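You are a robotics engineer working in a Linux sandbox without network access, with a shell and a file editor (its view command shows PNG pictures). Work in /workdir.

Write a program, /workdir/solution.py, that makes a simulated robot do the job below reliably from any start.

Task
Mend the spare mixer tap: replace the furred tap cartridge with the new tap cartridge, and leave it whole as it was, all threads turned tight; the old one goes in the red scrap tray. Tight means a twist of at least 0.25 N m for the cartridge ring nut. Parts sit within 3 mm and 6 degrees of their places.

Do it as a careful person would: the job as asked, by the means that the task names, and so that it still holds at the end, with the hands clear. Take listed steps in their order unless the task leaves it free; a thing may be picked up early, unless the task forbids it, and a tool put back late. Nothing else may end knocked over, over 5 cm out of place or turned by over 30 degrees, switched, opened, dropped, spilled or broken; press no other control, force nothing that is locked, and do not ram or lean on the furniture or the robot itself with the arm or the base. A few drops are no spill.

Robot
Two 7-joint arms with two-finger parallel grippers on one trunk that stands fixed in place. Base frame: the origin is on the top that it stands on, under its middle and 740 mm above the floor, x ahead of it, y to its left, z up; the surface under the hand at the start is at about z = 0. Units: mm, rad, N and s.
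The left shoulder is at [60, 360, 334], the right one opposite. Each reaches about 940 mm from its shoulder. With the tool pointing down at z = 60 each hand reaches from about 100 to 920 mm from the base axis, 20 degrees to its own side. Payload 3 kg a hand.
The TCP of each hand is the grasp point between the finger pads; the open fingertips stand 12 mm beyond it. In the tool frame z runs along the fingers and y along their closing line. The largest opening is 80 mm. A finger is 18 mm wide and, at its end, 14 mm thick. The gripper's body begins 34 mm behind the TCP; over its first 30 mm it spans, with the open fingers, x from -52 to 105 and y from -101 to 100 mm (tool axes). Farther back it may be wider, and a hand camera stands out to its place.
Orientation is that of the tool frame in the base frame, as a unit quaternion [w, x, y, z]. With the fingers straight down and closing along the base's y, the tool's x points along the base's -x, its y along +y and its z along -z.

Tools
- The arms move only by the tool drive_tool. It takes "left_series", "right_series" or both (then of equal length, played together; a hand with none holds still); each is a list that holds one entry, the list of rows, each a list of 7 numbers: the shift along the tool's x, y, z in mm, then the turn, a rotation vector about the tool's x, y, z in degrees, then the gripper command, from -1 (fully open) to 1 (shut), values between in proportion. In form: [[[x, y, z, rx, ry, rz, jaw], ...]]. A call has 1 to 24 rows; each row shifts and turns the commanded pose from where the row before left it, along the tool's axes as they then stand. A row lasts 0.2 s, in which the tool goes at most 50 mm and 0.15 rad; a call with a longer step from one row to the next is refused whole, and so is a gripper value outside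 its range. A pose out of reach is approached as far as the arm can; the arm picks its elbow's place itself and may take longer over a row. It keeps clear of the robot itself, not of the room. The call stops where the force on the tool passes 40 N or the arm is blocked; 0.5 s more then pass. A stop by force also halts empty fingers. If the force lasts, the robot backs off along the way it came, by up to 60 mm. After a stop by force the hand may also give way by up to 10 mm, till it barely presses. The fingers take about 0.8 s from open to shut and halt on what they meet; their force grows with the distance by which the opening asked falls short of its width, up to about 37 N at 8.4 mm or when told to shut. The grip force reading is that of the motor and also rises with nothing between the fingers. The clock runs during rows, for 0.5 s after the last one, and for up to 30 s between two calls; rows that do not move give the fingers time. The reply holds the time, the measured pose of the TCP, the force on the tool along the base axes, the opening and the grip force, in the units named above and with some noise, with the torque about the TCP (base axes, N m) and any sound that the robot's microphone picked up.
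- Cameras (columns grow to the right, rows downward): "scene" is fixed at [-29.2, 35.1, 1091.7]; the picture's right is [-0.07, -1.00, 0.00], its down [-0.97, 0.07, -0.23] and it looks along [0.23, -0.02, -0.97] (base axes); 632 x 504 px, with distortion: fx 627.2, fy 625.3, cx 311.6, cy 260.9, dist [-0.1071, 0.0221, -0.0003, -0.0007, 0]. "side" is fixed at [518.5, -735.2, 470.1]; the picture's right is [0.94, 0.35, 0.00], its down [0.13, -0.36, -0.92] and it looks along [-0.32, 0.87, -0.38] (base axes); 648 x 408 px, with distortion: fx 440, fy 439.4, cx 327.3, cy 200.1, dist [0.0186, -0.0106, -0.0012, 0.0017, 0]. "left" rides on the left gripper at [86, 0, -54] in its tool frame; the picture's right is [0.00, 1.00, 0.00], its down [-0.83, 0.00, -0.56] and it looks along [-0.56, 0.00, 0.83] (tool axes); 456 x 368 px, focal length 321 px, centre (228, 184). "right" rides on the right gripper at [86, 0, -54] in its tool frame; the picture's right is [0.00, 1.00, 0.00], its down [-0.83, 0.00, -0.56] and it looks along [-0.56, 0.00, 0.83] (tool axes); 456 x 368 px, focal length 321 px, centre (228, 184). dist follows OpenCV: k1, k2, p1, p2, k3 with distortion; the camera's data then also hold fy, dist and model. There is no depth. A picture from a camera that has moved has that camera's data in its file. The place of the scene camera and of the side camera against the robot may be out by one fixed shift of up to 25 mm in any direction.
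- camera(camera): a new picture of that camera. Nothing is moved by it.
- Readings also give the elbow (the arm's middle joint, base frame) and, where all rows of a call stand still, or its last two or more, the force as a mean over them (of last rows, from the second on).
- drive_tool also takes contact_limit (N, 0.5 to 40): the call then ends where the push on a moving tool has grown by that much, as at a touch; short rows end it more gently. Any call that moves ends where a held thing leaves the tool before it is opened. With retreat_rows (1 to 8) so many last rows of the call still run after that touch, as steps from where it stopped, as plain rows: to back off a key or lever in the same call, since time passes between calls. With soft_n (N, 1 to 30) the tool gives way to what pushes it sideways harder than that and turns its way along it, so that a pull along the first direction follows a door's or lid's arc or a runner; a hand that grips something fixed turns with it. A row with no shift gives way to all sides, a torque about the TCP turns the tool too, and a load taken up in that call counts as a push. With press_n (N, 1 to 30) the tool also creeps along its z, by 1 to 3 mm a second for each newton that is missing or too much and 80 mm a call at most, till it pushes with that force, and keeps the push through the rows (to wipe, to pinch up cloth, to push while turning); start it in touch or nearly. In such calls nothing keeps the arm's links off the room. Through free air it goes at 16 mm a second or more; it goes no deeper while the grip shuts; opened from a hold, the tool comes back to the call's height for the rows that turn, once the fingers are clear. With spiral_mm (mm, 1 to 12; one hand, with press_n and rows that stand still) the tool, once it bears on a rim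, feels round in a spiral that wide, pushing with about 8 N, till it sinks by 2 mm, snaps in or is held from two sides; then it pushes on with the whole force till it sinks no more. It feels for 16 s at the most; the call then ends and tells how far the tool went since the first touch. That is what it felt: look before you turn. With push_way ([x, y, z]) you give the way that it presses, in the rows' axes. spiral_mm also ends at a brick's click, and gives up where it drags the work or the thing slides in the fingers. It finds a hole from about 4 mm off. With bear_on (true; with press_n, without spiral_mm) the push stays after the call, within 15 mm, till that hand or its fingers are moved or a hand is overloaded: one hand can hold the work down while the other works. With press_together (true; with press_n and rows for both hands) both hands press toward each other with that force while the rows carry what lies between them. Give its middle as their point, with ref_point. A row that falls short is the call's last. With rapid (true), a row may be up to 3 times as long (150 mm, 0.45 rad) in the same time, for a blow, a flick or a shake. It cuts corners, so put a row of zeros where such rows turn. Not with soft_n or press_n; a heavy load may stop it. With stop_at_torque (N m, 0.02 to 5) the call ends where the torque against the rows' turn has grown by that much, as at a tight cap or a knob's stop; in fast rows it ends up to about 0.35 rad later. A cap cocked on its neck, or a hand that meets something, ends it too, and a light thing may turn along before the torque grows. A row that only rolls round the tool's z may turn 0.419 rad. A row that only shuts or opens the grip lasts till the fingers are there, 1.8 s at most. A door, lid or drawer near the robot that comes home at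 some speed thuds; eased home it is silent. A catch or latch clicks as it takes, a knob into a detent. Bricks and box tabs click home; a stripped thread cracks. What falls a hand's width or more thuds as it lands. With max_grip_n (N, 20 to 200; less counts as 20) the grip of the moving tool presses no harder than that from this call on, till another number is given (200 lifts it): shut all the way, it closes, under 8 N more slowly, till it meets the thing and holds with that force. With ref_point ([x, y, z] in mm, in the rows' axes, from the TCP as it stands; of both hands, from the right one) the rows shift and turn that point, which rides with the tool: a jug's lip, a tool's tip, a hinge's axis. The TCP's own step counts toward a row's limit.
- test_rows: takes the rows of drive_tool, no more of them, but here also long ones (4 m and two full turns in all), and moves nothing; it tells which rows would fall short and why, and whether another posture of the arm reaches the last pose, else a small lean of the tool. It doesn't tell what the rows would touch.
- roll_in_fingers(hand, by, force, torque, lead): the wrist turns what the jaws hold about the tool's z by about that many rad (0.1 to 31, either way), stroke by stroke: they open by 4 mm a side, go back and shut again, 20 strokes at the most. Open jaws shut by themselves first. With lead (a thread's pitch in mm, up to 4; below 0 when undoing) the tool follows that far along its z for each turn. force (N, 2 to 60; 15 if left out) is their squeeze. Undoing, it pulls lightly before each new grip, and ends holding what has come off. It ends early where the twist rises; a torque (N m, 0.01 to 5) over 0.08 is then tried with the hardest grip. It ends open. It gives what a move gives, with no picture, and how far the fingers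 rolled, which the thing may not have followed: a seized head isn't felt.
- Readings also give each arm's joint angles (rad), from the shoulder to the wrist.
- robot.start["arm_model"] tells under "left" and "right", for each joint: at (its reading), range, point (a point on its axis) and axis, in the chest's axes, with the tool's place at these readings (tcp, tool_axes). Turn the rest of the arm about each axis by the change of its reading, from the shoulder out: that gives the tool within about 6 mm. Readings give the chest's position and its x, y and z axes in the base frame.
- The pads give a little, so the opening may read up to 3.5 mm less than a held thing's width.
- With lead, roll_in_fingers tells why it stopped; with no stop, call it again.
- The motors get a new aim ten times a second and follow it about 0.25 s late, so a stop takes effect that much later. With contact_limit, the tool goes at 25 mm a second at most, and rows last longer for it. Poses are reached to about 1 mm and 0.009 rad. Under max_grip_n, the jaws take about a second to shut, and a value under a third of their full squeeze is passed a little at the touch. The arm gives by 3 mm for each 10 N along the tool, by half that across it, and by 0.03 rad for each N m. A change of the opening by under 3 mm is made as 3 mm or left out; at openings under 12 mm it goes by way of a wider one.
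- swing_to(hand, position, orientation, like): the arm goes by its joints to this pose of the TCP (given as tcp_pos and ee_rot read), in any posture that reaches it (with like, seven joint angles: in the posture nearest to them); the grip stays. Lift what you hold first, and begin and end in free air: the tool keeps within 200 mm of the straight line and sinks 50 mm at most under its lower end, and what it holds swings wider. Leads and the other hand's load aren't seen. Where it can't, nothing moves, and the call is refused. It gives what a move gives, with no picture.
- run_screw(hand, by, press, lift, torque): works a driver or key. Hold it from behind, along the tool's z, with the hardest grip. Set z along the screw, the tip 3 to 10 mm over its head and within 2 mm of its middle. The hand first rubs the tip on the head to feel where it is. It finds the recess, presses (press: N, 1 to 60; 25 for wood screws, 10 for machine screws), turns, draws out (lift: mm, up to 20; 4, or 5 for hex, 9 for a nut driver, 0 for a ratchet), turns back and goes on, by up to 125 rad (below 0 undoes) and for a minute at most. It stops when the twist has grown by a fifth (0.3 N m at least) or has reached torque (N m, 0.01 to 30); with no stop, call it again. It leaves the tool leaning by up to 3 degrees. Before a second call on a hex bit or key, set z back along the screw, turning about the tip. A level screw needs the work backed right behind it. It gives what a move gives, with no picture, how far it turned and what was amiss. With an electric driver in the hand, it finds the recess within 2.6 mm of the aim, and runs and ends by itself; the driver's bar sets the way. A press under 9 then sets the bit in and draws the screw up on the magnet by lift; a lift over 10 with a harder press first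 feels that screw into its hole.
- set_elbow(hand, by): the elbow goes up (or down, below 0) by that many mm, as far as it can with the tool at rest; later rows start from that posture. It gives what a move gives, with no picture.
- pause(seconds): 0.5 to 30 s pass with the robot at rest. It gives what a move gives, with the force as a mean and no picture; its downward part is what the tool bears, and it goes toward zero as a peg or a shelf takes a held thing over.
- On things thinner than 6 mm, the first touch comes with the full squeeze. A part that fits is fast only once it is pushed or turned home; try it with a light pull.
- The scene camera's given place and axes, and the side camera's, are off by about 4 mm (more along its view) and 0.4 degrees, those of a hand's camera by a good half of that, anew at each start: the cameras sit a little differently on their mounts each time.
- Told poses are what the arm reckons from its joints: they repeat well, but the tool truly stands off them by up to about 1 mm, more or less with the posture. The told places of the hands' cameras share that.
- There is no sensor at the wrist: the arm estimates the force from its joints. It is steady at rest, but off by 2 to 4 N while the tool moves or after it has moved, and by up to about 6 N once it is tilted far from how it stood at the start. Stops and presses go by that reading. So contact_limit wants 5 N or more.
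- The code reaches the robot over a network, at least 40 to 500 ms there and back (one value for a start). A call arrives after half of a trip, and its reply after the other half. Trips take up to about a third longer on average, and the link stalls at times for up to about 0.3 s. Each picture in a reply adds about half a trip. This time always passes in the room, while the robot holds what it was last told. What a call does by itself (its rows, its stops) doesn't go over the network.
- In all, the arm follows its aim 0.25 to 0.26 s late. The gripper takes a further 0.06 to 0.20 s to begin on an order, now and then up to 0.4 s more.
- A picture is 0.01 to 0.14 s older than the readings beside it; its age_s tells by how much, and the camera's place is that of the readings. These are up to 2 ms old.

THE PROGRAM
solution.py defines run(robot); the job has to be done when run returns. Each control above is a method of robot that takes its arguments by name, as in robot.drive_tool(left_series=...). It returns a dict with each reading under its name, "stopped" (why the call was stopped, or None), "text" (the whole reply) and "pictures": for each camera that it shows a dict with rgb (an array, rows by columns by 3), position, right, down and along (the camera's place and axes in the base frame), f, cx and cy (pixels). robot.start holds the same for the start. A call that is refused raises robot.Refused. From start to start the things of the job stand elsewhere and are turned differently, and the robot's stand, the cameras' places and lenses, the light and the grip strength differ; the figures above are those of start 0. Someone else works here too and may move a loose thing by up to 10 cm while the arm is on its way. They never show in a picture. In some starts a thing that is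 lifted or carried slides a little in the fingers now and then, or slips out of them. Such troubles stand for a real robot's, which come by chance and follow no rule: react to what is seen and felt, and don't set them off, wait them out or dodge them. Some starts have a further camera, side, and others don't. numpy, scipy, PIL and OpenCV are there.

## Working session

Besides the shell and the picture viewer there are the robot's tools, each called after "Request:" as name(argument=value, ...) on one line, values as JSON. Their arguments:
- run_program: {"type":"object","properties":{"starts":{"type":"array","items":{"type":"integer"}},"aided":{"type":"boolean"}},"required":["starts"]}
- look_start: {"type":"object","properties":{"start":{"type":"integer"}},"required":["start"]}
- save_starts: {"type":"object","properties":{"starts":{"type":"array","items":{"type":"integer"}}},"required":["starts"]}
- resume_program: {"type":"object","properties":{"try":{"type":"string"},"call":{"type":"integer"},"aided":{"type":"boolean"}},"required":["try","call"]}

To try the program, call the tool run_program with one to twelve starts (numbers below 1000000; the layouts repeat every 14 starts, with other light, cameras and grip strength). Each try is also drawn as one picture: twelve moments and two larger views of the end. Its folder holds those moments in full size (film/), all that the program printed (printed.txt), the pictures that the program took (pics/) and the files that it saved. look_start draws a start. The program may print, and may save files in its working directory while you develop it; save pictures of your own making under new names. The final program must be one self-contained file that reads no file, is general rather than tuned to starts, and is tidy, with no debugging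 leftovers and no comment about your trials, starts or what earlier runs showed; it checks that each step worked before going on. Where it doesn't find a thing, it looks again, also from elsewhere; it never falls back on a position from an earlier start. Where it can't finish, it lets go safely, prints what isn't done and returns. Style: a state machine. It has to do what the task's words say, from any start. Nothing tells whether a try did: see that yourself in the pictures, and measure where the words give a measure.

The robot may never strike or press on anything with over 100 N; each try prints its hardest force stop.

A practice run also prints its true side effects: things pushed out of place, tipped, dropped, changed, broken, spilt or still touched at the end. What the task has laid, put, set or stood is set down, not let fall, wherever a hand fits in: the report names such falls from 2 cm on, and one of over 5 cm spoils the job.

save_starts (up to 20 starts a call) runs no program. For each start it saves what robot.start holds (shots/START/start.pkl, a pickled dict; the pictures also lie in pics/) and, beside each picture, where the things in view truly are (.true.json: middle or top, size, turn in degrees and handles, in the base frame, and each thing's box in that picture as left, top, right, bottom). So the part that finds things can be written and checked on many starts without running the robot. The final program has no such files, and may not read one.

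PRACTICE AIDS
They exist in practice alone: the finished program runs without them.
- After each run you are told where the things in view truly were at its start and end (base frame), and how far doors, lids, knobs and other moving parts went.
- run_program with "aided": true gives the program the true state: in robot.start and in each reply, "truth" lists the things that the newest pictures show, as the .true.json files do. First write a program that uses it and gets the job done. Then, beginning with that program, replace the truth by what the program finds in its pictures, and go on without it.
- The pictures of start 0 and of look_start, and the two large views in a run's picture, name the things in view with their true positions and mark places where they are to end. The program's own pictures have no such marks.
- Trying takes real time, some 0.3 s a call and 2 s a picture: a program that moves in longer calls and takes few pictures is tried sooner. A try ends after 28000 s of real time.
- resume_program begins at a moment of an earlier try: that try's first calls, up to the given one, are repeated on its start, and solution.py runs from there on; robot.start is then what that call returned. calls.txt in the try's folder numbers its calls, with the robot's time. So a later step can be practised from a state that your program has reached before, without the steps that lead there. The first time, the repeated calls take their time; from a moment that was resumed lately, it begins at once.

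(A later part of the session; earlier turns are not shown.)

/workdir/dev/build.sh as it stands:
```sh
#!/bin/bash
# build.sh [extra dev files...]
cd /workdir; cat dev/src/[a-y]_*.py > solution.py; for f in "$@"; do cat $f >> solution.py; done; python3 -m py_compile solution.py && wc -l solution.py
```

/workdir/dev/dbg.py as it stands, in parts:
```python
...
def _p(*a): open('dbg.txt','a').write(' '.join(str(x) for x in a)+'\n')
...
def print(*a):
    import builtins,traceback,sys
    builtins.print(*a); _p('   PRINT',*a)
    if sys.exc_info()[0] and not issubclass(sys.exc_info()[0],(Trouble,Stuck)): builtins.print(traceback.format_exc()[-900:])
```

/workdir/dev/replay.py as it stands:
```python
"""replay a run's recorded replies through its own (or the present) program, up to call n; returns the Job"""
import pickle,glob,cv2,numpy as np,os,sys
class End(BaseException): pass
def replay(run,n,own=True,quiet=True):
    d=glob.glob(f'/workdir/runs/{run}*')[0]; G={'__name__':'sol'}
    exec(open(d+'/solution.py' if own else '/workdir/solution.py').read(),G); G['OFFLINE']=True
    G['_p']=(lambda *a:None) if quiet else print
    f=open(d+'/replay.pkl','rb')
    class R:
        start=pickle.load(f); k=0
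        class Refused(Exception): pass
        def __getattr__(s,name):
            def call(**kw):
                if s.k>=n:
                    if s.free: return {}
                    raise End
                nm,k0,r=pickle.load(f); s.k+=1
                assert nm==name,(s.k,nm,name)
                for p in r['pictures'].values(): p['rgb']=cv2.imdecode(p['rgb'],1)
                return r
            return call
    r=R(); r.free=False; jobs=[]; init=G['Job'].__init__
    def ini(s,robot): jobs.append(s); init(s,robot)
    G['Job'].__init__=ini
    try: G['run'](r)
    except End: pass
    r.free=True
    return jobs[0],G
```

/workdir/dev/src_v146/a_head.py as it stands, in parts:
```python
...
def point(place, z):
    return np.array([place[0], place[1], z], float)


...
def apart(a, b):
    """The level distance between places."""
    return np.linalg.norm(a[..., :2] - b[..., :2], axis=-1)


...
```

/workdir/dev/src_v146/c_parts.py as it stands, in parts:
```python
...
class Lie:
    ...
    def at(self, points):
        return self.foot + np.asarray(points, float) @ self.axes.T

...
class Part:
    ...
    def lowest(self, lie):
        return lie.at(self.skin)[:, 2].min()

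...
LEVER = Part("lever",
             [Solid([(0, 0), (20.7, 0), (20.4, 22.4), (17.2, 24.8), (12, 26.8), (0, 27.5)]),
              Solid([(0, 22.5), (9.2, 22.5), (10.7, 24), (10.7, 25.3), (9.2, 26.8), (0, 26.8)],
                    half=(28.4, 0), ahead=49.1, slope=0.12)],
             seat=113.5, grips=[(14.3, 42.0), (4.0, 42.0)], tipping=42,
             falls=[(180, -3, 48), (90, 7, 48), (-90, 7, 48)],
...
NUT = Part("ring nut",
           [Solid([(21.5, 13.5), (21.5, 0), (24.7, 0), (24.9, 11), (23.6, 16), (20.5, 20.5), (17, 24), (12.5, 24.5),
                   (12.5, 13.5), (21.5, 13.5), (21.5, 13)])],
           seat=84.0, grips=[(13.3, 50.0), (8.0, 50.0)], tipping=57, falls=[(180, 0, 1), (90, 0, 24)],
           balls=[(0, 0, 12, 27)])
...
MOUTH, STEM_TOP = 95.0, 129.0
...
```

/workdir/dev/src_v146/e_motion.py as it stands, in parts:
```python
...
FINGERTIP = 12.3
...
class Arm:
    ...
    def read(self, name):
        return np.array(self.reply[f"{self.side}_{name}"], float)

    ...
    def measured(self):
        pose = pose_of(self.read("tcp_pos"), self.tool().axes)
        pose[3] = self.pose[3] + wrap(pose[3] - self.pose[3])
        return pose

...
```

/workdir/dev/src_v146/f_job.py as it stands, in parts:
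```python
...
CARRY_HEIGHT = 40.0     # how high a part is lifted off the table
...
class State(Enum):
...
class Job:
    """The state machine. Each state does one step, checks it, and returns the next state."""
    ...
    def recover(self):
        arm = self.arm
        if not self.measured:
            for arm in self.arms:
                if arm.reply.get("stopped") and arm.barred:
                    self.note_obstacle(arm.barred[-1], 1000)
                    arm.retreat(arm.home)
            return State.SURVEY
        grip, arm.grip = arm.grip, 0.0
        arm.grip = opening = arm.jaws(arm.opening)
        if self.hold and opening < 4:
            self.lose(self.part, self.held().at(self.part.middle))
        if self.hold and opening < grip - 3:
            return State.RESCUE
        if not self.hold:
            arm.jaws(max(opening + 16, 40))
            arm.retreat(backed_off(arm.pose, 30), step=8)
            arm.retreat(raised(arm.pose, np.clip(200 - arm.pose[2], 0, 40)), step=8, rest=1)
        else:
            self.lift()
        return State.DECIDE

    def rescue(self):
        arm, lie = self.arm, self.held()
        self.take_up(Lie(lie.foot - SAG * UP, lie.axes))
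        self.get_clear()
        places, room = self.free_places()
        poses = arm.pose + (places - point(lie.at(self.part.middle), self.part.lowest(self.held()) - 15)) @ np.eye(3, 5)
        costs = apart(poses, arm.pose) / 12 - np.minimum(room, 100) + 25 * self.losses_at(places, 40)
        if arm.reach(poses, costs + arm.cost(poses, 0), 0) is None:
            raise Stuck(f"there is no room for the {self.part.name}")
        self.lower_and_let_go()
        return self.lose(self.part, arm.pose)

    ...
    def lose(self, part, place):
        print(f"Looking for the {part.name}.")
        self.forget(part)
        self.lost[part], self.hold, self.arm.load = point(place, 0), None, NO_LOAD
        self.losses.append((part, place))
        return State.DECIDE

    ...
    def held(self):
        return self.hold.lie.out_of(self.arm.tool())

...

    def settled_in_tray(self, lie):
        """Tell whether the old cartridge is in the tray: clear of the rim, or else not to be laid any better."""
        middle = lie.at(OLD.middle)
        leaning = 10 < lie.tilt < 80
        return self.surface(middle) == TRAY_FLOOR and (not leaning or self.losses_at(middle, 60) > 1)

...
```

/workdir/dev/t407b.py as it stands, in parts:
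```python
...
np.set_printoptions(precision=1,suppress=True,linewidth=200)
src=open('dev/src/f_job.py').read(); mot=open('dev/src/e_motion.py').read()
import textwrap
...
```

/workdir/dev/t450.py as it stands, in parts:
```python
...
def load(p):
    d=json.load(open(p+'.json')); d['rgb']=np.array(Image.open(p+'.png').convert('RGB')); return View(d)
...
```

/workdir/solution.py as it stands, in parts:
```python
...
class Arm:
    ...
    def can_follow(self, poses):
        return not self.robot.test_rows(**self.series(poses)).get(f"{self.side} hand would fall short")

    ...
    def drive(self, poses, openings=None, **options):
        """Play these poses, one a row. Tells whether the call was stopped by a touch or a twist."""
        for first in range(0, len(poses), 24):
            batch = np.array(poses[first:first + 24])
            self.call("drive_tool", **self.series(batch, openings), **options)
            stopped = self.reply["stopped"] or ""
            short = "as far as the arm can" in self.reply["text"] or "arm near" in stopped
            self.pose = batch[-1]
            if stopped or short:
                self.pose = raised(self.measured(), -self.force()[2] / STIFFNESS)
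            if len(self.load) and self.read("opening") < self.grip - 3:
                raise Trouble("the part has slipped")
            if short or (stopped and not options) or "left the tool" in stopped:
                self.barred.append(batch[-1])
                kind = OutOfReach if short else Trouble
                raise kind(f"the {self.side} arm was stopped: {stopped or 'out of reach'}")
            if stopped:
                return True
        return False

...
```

View /workdir/runs/146_start499/film.png

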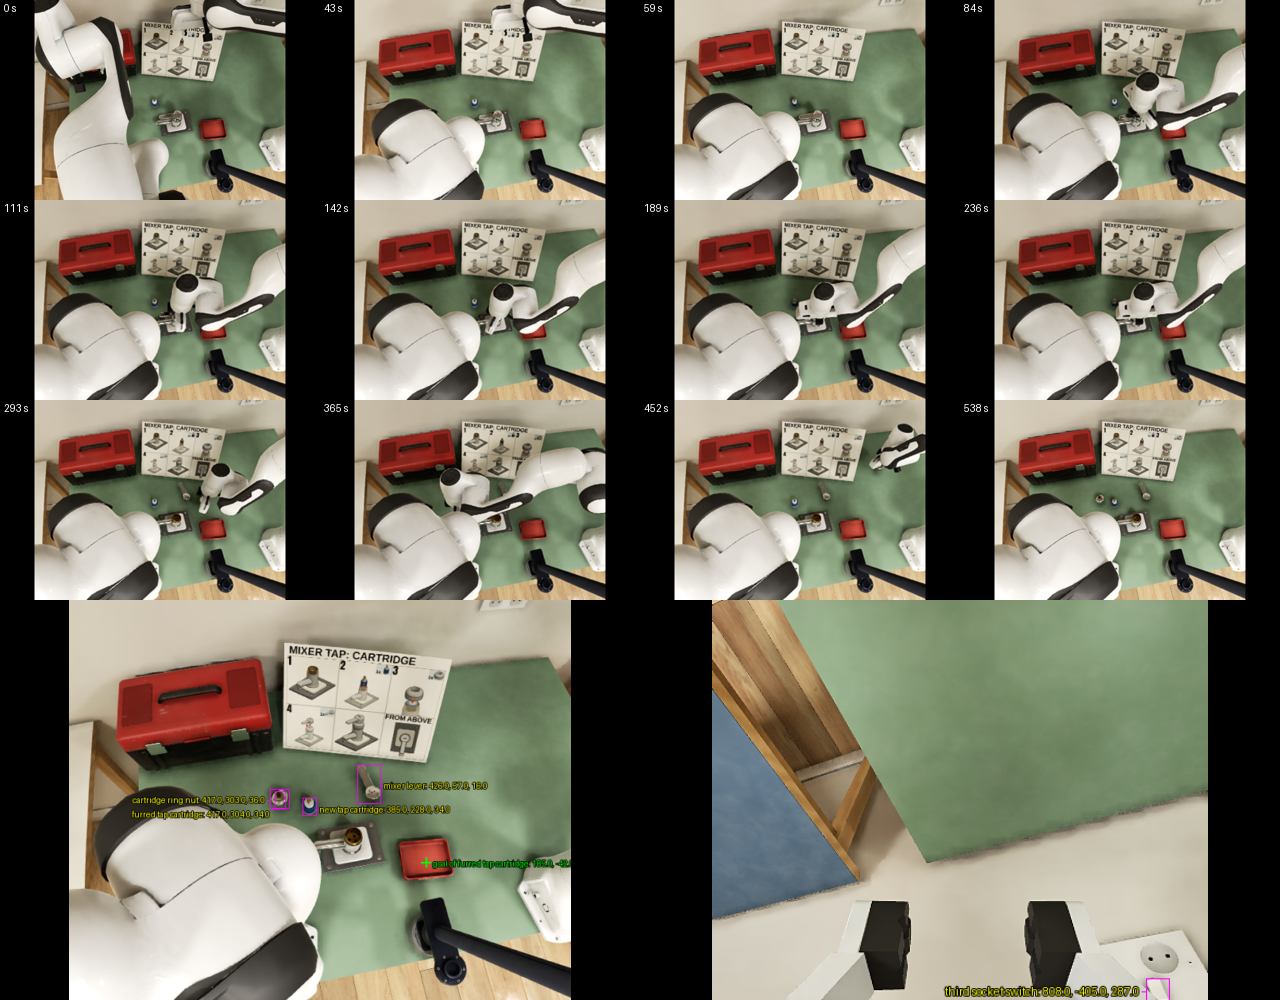

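```bash
cd /workdir; md5sum solution.py; sed -n 60,175p runs/146_start499/calls.txt | tr '\n' ';' | sed 's/drive_tool/d/g; s/test_rows/t/g'; echo; ls runs/146_start499/pics | grep png | sort -n | tr '\n' ' '; ls runs/146_start499/film
```

```text
52bd056303db8a43d3b414b6ec10eac7  solution.py
60 114.1 s t;61 117.9 s d;62 119.8 s d;63 121.0 s d;64 121.4 s camera;65 125.7 s d;66 127.2 s d;67 129.1 s d;68 131.2 s d;69 132.9 s d;70 133.2 s camera;71 135.0 s d;72 135.6 s t;73 138.0 s d;74 141.9 s d;75 143.2 s d;76 145.9 s d;77 149.0 s d;78 150.1 s d;79 151.6 s d;80 153.1 s d;81 155.2 s d;82 157.9 s d;83 161.1 s d;84 162.1 s d;85 163.6 s d;86 165.5 s d;87 167.6 s d;88 170.6 s d;89 173.7 s d;90 174.8 s d;91 176.2 s d;92 177.7 s d;93 179.8 s d;94 181.1 s d;95 183.7 s d;96 186.8 s d;97 187.8 s d;98 189.3 s d;99 190.8 s d;100 192.9 s d;101 195.6 s d;102 198.7 s d;103 199.8 s d;104 201.3 s d;105 202.8 s d;106 204.9 s d;107 207.6 s d;108 210.7 s d;109 211.8 s d;110 213.3 s d;111 214.8 s d;112 216.8 s d;113 219.4 s d;114 222.6 s d;115 223.6 s d;116 225.1 s d;117 226.8 s d;118 228.9 s d;119 230.2 s d;120 232.9 s d;121 236.0 s d;122 237.7 s d;123 238.8 s d;124 240.3 s d;125 241.8 s d;126 243.9 s d;127 246.7 s d;128 249.8 s d;129 251.4 s d;130 252.6 s d;131 254.0 s d;132 255.7 s d;133 257.8 s d;134 260.4 s d;135 263.5 s d;136 265.2 s d;137 267.6 s d;138 268.9 s d;139 272.6 s d;140 274.1 s set_elbow;141 274.5 s t;142 277.4 s d;143 279.8 s d;144 281.1 s d;145 282.6 s d;146 283.0 s camera;147 285.6 s t;148 289.5 s d;149 290.8 s d;150 291.2 s camera;151 293.5 s d;152 294.8 s d;153 296.3 s d;154 296.7 s camera;155 299.4 s t;156 300.9 s d;157 304.7 s d;158 306.2 s d;159 307.5 s set_elbow;160 307.9 s camera;161 310.3 s d;162 311.6 s d;163 313.1 s d;164 313.5 s camera;165 316.0 s t;166 317.3 s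 d;167 321.9 s d;168 323.2 s d;169 324.5 s d;170 324.9 s camera;171 327.4 s d;172 328.7 s d;173 330.2 s d;174 330.6 s camera;175 333.0 s t;
000_left.png 000_right.png 000_scene.png 000_side.png 018_scene.png 020_right.png 024_right.png 025_scene.png 029_right.png 035_right.png 039_right.png 044_right.png 048_right.png 051_right.png 052_scene.png 066_right.png 071_right.png 078_right.png 086_right.png 175_right.png 179_right.png 184_right.png 190_right.png 195_right.png 201_right.png 206_right.png 209_right.png 213_right.png 220_right.png 224_right.png 230_right.png 234_right.png 241_right.png 245_right.png 251_right.png 256_right.png 262_right.png 266_right.png 270_right.png 274_right.png 280_right.png 285_right.png 288_right.png 292_right.png 298_right.png 308_right.png 00_0s.png
01_43s.png
02_59s.png
03_84s.png
04_111s.png
05_142s.png
06_189s.png
07_236s.png
08_293s.png
09_365s.png
10_452s.png
11_538s.png
```

```bash
cd /workdir && python3 - <<'E'
import cv2,json,numpy as np
d='runs/146_start499/pics/'
names=['086_right','175_right','179_right','184_right','190_right','308_right']
ims=[]
for n in names:
    im=cv2.imread(d+n+'.png'); j=json.load(open(d+n+'.json')); print(n,{k:j[k] for k in j if k in('position','along')})
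    cv2.putText(im,n,(5,20),0,0.6,(0,255,255),2); ims.append(im)
cv2.imwrite('/tmp/m.png',np.vstack([np.hstack(ims[:3]),np.hstack(ims[3:])]))
E
sed -n 212,262p dev/src/c_parts.py
```

```text
086_right {'position': [306.0, 50.1, 157.7], 'along': [0.5629, -0.0021, -0.8265]}
175_right {'position': [430.7, -78.9, 126.9], 'along': [-0.5591, 0.0658, -0.8265]}
179_right {'position': [301.3, -108.4, 127.7], 'along': [0.2814, 0.487, -0.8268]}
184_right {'position': [300.8, -108.4, 127.3], 'along': [0.2814, 0.487, -0.8268]}
190_right {'position': [131.3, 122.3, 127.5], 'along': [-0.0987, 0.5502, -0.8292]}
308_right {'position': [334.2, 274.1, 143.4], 'along': [0.5293, 0.1858, -0.8278]}
class Part:
    """A round part. Its heights count from its foot."""

    def __init__(self, name, solids, seat, grips, balls, tipping, falls):
        self.name, self.solids = name, solids
        self.seat = seat                            # the height of its foot when it is home in the tap
        self.grips = grips                          # heights at which the TCP may hold it, with its width there
        self.grip, self.width = grips[0]
        self.balls = np.array(balls, float)         # x, y, z, radius: they enclose it
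        self.tipping = tipping                      # the tilt up to which it falls back on its foot
        self.falls = falls                          # how else it may rest: roll, dip, headings worth trying
        self.middle = self.balls[0, :3]
        self.skin = np.vstack([solid.places for solid in solids])
        self.halfway = UP * self.skin[:, 2].max() / 2      # the middle of its whole height

    def lowest(self, lie):
        return lie.at(self.skin)[:, 2].min()

    def rests(self, place, z):
        """The ways in which it may rest at a place, on a level surface at height z."""
        for roll, dip, headings in [(0, 0, 48 if len(self.solids) > 1 else 1)] + self.falls:
            for heading in np.arange(headings) * 360 / headings:
                lie = Lie((0, 0, 0), Rotation.from_euler("xyz", [roll, dip, heading], degrees=True).as_matrix())
                yield Lie(point(place - lie.at(self.middle), z - self.lowest(lie)), lie.axes)


TAP = [Solid([(0, 18), (26.8, 18), (23.2, 22), (23.2, 78.2), (20.5, 78.2), (20.5, 94.5), (19, 94.5),
              (19, 61), (0, 61)]),
       Solid([(0, 0), (1, 0), (1, 6.5), (0, 6.5)], half=(77.9, 57.7)),
       Solid([(0, 6.5), (11.9, 6.5), (11.9, 13), (10.7, 16.1), (8.1, 17.9), (0, 18)], half=(37.4, 33))]
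CARTRIDGE = [(17.4, 34.3), (16.6, 35.1), (12, 35.1), (12, 47.8), (10.8, 49), (4.7, 49), (4.7, 66), (3.6, 67.5), (0, 68)]
LEVER = Part("lever",
             [Solid([(0, 0), (20.7, 0), (20.4, 22.4), (17.2, 24.8), (12, 26.8), (0, 27.5)]),
              Solid([(0, 22.5), (9.2, 22.5), (10.7, 24), (10.7, 25.3), (9.2, 26.8), (0, 26.8)],
                    half=(28.4, 0), ahead=49.1, slope=0.12)],
             seat=113.5, grips=[(14.3, 42.0), (4.0, 42.0)], tipping=42,
             falls=[(180, -3, 48), (90, 7, 48), (-90, 7, 48)],
             balls=[(0, 0, 14, 24), (38, 0, 24, 13), (58, 0, 26, 13), (78, 0, 28, 13)])
NUT = Part("ring nut",
           [Solid([(21.5, 13.5), (21.5, 0), (24.7, 0), (24.9, 11), (23.6, 16), (20.5, 20.5), (17, 24), (12.5, 24.5),
                   (12.5, 13.5), (21.5, 13.5), (21.5, 13)])],
           seat=84.0, grips=[(13.3, 50.0), (8.0, 50.0)], tipping=57, falls=[(180, 0, 1), (90, 0, 24)],
           balls=[(0, 0, 12, 27)])
OLD = Part("old cartridge", [Solid([(0, 0), (16.5, 0), (17.4, 1.1)] + CARTRIDGE)],
           seat=61.0, grips=[(50.3, 24.0), (52.8, 24.0), (20.0, 35.0)], tipping=28, falls=[(90, 0, 36)],
           balls=[(0, 0, 18, 23), (0, 0, 54, 20)])
NEW = Part("new cartridge", [Solid([(0, 0), (16.5, 0), (17.3, 1.1), (17.3, 8.7), (17.4, 8.7)] + CARTRIDGE)],
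           seat=OLD.seat, grips=OLD.grips, tipping=OLD.tipping, falls=OLD.falls, balls=OLD.balls)
MOUTH, STEM_TOP = 95.0, 129.0
THREAD_PITCH, THREAD_TURN = 1.5, 1080.0
```

View /tmp/m.png

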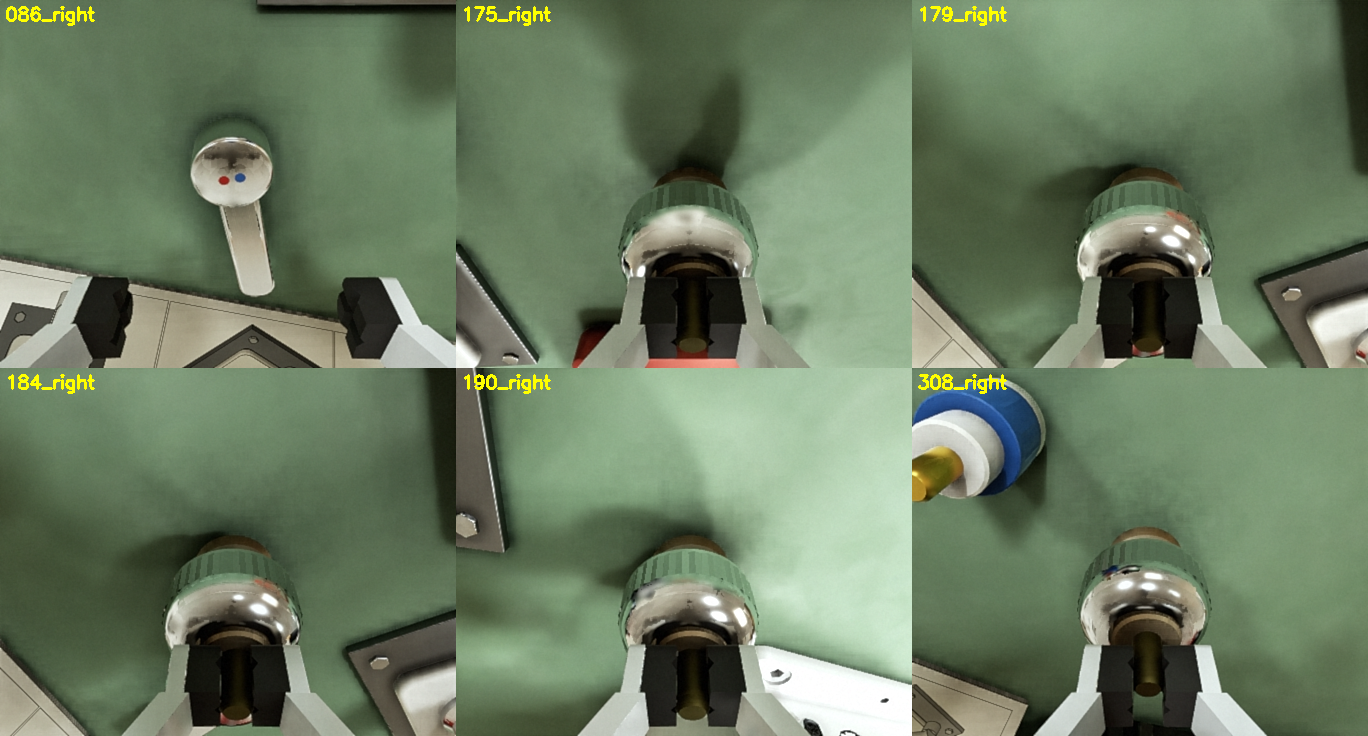

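```bash
cd /workdir && python3 - <<'E'
p='dev/src/f_job.py'; s=open(p).read()
old='''        if self.hold and opening < 4:
            self.lose(self.part, self.held().at(self.part.middle))
        if self.hold and opening < grip - 3:
            return State.RESCUE
'''
new='''        askew = self.hold and (opening < grip - 3 or all(abs(opening - width) > 4.5 for _, width in self.part.grips))
        if askew and (opening < 4 or self.part in (NUT, LEVER) and self.round_stem()):
            self.lose(self.part, self.held().at(self.part.middle))
        elif askew:
            return State.RESCUE
'''
assert old in s; s=s.replace(old,new)
old='''        poses = arm.pose + (places - point(lie.at(self.part.middle), self.part.lowest(self.held()) - 15)) @ np.eye(3, 5)
'''
new='''        below = point(lie.at(self.part.middle), self.part.lowest(self.held()) - CARRY_HEIGHT)
        poses = arm.pose + (places - below) @ np.eye(3, 5)
'''
assert old in s; s=s.replace(old,new)
old='''    def settled_in_tray(self, lie):
'''
new='''    def round_stem(self):
        """Tell whether the fingers are where they would close on the stem of the cartridge in the tap."""
        place = self.arm.measured()
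        return apart(place, self.tap.foot) < 20 and place[2] - FINGERTIP < STEM_TOP + 2

    def settled_in_tray(self, lie):
'''
assert old in s; s=s.replace(old,new)
open(p,'w').write(s)
E
awk 'length>120' dev/src/f_job.py; dev/build.sh dev/log.py dev/dbg.py
```

```text
2169 solution.py
```

Request:
run_program(starts=[499])

```text
start 499: the program ran to its end; ended at 657 s after 343 calls; force stops 0; side effects: none; picture: runs/147_start499/film.png
truly, at the start (base frame, mm): new tap cartridge middle [385.0, 228.0, 34.0], turned -133.0 degrees; cartridge ring nut middle [260.0, 140.0, 96.0], turned 180.0 degrees; mixer lever middle [260.0, 174.0, 129.0], turned 180.0 degrees; scrap dish top [185.0, -42.0, 4.0], turned -96.0 degrees; leaflet middle [619.0, 41.0, 133.0], turned -107.0 degrees; hobby tool box lid middle [684.0, 490.0, 167.0], turned to -0.0 degrees (shut 0.0, open 105.0)
truly, at the end (base frame, mm): new tap cartridge middle [259.0, 140.0, 95.0], turned 128.0 degrees; cartridge ring nut middle [260.0, 140.0, 97.0], turned -61.0 degrees; mixer lever middle [260.0, 174.0, 129.0], turned -179.0 degrees; furred tap cartridge middle [191.0, -37.0, 38.0], turned -97.0 degrees; scrap dish top [185.0, -42.0, 4.0], turned -96.0 degrees; fourth socket switch middle [808.0, -435.0, 287.0], turned to 7.0 degrees (shut -7.0, open 7.0); third socket switch middle [808.0, -405.0, 287.0], turned to -7.0 degrees (shut -7.0, open 7.0)
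truly, parts that move: hobby tool box lid turns from 0 (shut) to 105 (open) degrees: -0 at the start, -0 to -0 on the way, -0 at the end; fourth socket switch turns from -7 (shut) to 7 (open) degrees: 7 at the start, 7 to 7 on the way, 7 at the end; third socket switch turns from -7 (shut) to 7 (open) degrees: -7 at the start, -7 to -7 on the way, -7 at the end
The tap has its new cartridge, and the old one is in the scrap tray.
```

```bash
cd /workdir && grep -E "^[0-9]+ t" runs/147_start499/dbg.txt | tr '\n' ';'; N=$(grep -E "^[0-9]+ t.* PARK ring nut" runs/147_start499/dbg.txt | head -1 | cut -d' ' -f1); echo N=$N; grep -B7 -E "^$N t.* PARK ring" runs/147_start499/dbg.txt | cut -c1-170; cd dev && python3 mkstate.py 147_start499 $N park && cat > exp_499.py <<'E'

_sv=Job.survey
def _survey2(J):
    _sv(J)
    for a in J.arms: a.pose=a.measured()
    _p('resumed',J.arm.pose,J.arm.read('opening'),J.arm.opening,J.arm.grip,J.hold)
    return State.RECOVER
Job.survey=_survey2
E
cd .. && dev/build.sh dev/log.py dev/dbg.py dev/state.py dev/exp_499.py
```

```text
0 t0 SURVEY  ;18 t55 MEASURE_TAP  right;51 t86 FETCH lever right;61 t111 PARK lever right;71 t129 UNSCREW ring nut right;139 t266 PARK ring nut right;151 t289 FETCH old cartridge right;161 t308 SCRAP old cartridge right;174 t329 FETCH new cartridge right;186 t352 MOUNT new cartridge right;204 t383 FETCH ring nut right;215 t403 MOUNT ring nut right;228 t426 TIGHTEN ring nut right;304 t587 FETCH lever right;317 t612 MOUNT lever right;337 t644 INSPECT  right;N=139
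  134 drive r t255 [259.6 140.  101.5] 53.3 -0.4 F[-0.2  0.1  1.5] Mz0.02 o66.1 g0 q3 0.4  
  135 drive r t257 [260.  139.8 101.3] 53.7 -0.2 F[0.1 0.4 1.5] Mz-0.08 o49.0 g40 q3 0.4  
  136 drive r t260 [259.9 139.9 101.3] 173.7 -0.0 F[0.7 0.7 1. ] Mz-0.07 o49.0 g39 q3 0.8  
  137 drive r t262 [259.5 139.9 105.6] 173.6 -0.0 F[-0.2  0.4 -1.3] Mz-0.34 o49.0 g39 q3 0.8  
  138 drive r t266 [259.7 140.3 160.5] 173.6 -0.0 F[-0.5 -0.3 -1.3] Mz-0.22 o49.0 g39 q3 0.9  
  139 pic right ['lift', 'unscrew'] 
    139 see_held  [ 0.4  0.2 13.4] up -0.0 share 0.03
139 t266 PARK ring nut right
ok 44790
2199 solution.py
```

Request:
resume_program(try="146_start499", call=137)

```text
start 499: the program ran to its end; ended at 729 s after 242 calls; force stops 0; side effects: none; picture: runs/148_start499/film.png
truly, at the start (base frame, mm): new tap cartridge middle [385.0, 228.0, 34.0], turned -133.0 degrees; cartridge ring nut middle [260.0, 140.0, 96.0], turned 180.0 degrees; mixer lever middle [260.0, 174.0, 129.0], turned 180.0 degrees; scrap dish top [185.0, -42.0, 4.0], turned -96.0 degrees; leaflet middle [619.0, 41.0, 133.0], turned -107.0 degrees; hobby tool box lid middle [684.0, 490.0, 167.0], turned to -0.0 degrees (shut 0.0, open 105.0)
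truly, at the end (base frame, mm): new tap cartridge middle [259.0, 140.0, 95.0], turned -98.0 degrees; cartridge ring nut middle [260.0, 140.0, 96.0], turned -56.0 degrees; mixer lever middle [260.0, 174.0, 129.0], turned -179.0 degrees; furred tap cartridge middle [192.0, -37.0, 38.0], turned -97.0 degrees; scrap dish top [185.0, -42.0, 4.0], turned -96.0 degrees; fourth socket switch middle [808.0, -435.0, 287.0], turned to 7.0 degrees (shut -7.0, open 7.0); third socket switch middle [808.0, -405.0, 287.0], turned to -7.0 degrees (shut -7.0, open 7.0)
truly, parts that move: hobby tool box lid turns from 0 (shut) to 105 (open) degrees: -0 at the start, -0 to -0 on the way, -0 at the end; fourth socket switch turns from -7 (shut) to 7 (open) degrees: 7 at the start, 7 to 7 on the way, 7 at the end; third socket switch turns from -7 (shut) to 7 (open) degrees: -7 at the start, -7 to -7 on the way, -7 at the end
Looking for the ring nut.
Looking for the new cartridge.
The tap has its new cartridge, and the old one is in the scrap tray.
```

```bash
cd /workdir; head -40 runs/148_start499/dbg.txt | cut -c1-190; wc -l solution.py
```

```text
  1 pic scene ['_survey', '_survey2'] 
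resumed [260.1 139.8 129.  173.5   0.3] 8.8 0.0 49.0 Hold(part=<<run_path>.Part object at 0x7fbef319aad0>, lie=<<run_path>.Lie object at 0x7fbef26dc050>)
1 t268 RECOVER ring nut right
  2 drive r t270 [260.1 139.8 129. ] 173.5 0.3 F[ 0.2  1.6 -0.3] Mz-0.3 o8.8 g40 q3 0.8  
   PRINT Looking for the ring nut.
  3 drive r t271 [260.2 139.8 129. ] 173.5 0.3 F[ 0.2  1.4 -0.5] Mz-0.33 o40.0 g0 q3 0.8  
  4 drive r t273 [260.7 139.3 159.1] 173.3 0.3 F[-0.3  1.7 -1.5] Mz-0.27 o40.0 g0 q3 0.9  
  5 drive r t275 [260.7 139.6 199.4] 173.5 0.3 F[ 0.1  1.1 -0.6] Mz-0.22 o40.0 g0 q3 1.0  
5 t275 SEARCH ring nut right
  6 drive r t277 [260.6 139.6 199.3] 173.5 0.3 F[ 0.1  1.1 -0.6] Mz-0.23 o79.9 g0 q3 1.0  
  7 set_e r t278 [260.5 139.7 199.4] 173.5 0.3 F[0.4 0.4 0.1] Mz-0.01 o79.9 g0 q3 0.8  
  9 drive r t282 [240.6  64.1 262.7] 75.0 0.1 F[ 0.4  0.4 -1.2] Mz-0.19 o79.9 g0 q3 0.8  
  10 pic right ['look_at', 'search'] 
    10 see_on_tap  [259.7 139.5  87. ] 89.7 share 0.39
    10 guesses  [([260.0, 139.0, 87.0], 0)] share 0.39
  11 drive r t285 [240.4  64.2 263.1] 75.0 0.1 F[ 0.3 -0.1 -1.4] Mz-0.22 o79.9 g0 q3 0.8  
  13 drive r t288 [259.2 139.4 195.4] -0.2 -15.1 F[0.4 0.5 1.8] Mz0.1 o79.9 g0 q3 0.8  
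  14 set_e r t290 [259.3 139.  195.4] -0.1 -14.9 F[0.  1.3 1.3] Mz-0.04 o79.9 g0 q3 0.7  
  15 pic right ['look_at', 'confirm'] 
    15 see_on_tap  [260.  139.3  87.5] 89.7 share 0.35
    15 confirm  ring nut [260.  139.3  87.5] h90 t0 share 0.35
15 t290 UNSCREW ring nut right
  16 drive r t292 [259.2 139.  195.4] -0.1 -14.9 F[0.  1.4 1.3] Mz-0.05 o74.0 g0 q3 0.7  
  18 drive r t295 [260.2 139.7 166.7] 53.3 0.1 F[ 0.  -0.5  1. ] Mz-0.06 o74.0 g0 q3 0.8  
  19 set_e r t296 [259.9 139.8 166.6] 53.1 0.1 F[ 0.  -0.7  0.9] Mz-0.14 o74.0 g0 q3 0.7  
  20 drive r t300 [260.3 139.7 102. ] 53.1 0.1 F[0.7 1.4 2.8] Mz0.05 o74.0 g0 q3 0.5  
  21 drive r t303 [259.9 139.9 102.1] 53.1 0.1 F[0.5 1.4 2.8] Mz-0.03 o49.1 g38 q3 0.5  
  22 drive r t306 [260.3 139.6 102.7] 172.8 -0.1 F[-1.9  1.   1.8] Mz-0.46 o49.0 g37 q3 0.9  
  23 drive r t308 [260.4 139.8 106.6] 173.1 -0.0 F[-1.1  1.5 -3.3] Mz-0.09 o49.0 g37 q3 0.9  
  24 drive r t312 [260.4 140.1 159.4] 173.1 -0.0 F[-1.9  0.7 -2.5] Mz-0.25 o49.0 g37 q3 1.1  
  25 pic right ['lift', 'unscrew'] 
    25 see_held  [-0.2  0.2 14.5] up -0.0 share 0.06
25 t312 PARK ring nut right
  26 set_e r t316 [259.8 139.9 159.8] 173.1 0.0 F[-2.2  0.2 -1.8] Mz-0.13 o49.0 g37 q3 0.6  
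  28 drive r t320 [ 344.2 -118.2  159.9] 40.2 -0.1 F[1.1 1.5 1.3] Mz-0.11 o49.0 g37 q3 0.4  
  29 drive r t322 [ 344.4 -117.9   54.4] 40.4 -0.1 F[-0.7  0.2  1.8] Mz-0.08 o49.0 g37 q3 0.3  
  30 pic right ['touch_down', 'park'] 
    30 see_held  [-0.2 -0.7 14.6] up -0.0 share 0.03
  31 drive r t327 [ 344.7 -118.1   14.4] 39.9 0.0 F[-3.   0.7  5. ] Mz-0.04 o49.0 g37 q3 0.1  
  32 drive r t329 [ 344.8 -118.1   14.3] 39.9 0.0 F[-2.7  0.7  5.4] Mz-0.07 o49.1 g24 q3 0.1  
2199 solution.py
```

```bash
cd /workdir && dev/build.sh && grep -cE "pickle|open\(|truth|dbg" solution.py; awk 'length>120' solution.py | wc -l; diff dev/final_146.py solution.py; cp solution.py dev/final_149.py; cp -r dev/src dev/src_v149; md5sum solution.py
```

```text
2080 solution.py
0
0
1458c1458,1459
<         if self.hold and opening < 4:
---
>         askew = self.hold and (opening < grip - 3 or all(abs(opening - width) > 4.5 for _, width in self.part.grips))
>         if askew and (opening < 4 or self.part in (NUT, LEVER) and self.round_stem()):
1460c1461
<         if self.hold and opening < grip - 3:
---
>         elif askew:
1475c1476,1477
<         poses = arm.pose + (places - point(lie.at(self.part.middle), self.part.lowest(self.held()) - 15)) @ np.eye(3, 5)
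---
>         below = point(lie.at(self.part.middle), self.part.lowest(self.held()) - CARRY_HEIGHT)
>         poses = arm.pose + (places - below) @ np.eye(3, 5)
1553a1556,1560
> 
>     def round_stem(self):
>         """Tell whether the fingers are where they would close on the stem of the cartridge in the tap."""
>         place = self.arm.measured()
>         return apart(place, self.tap.foot) < 20 and place[2] - FINGERTIP < STEM_TOP + 2
6b56fdd5ca46edb8b9278e7e76322145  solution.py
```

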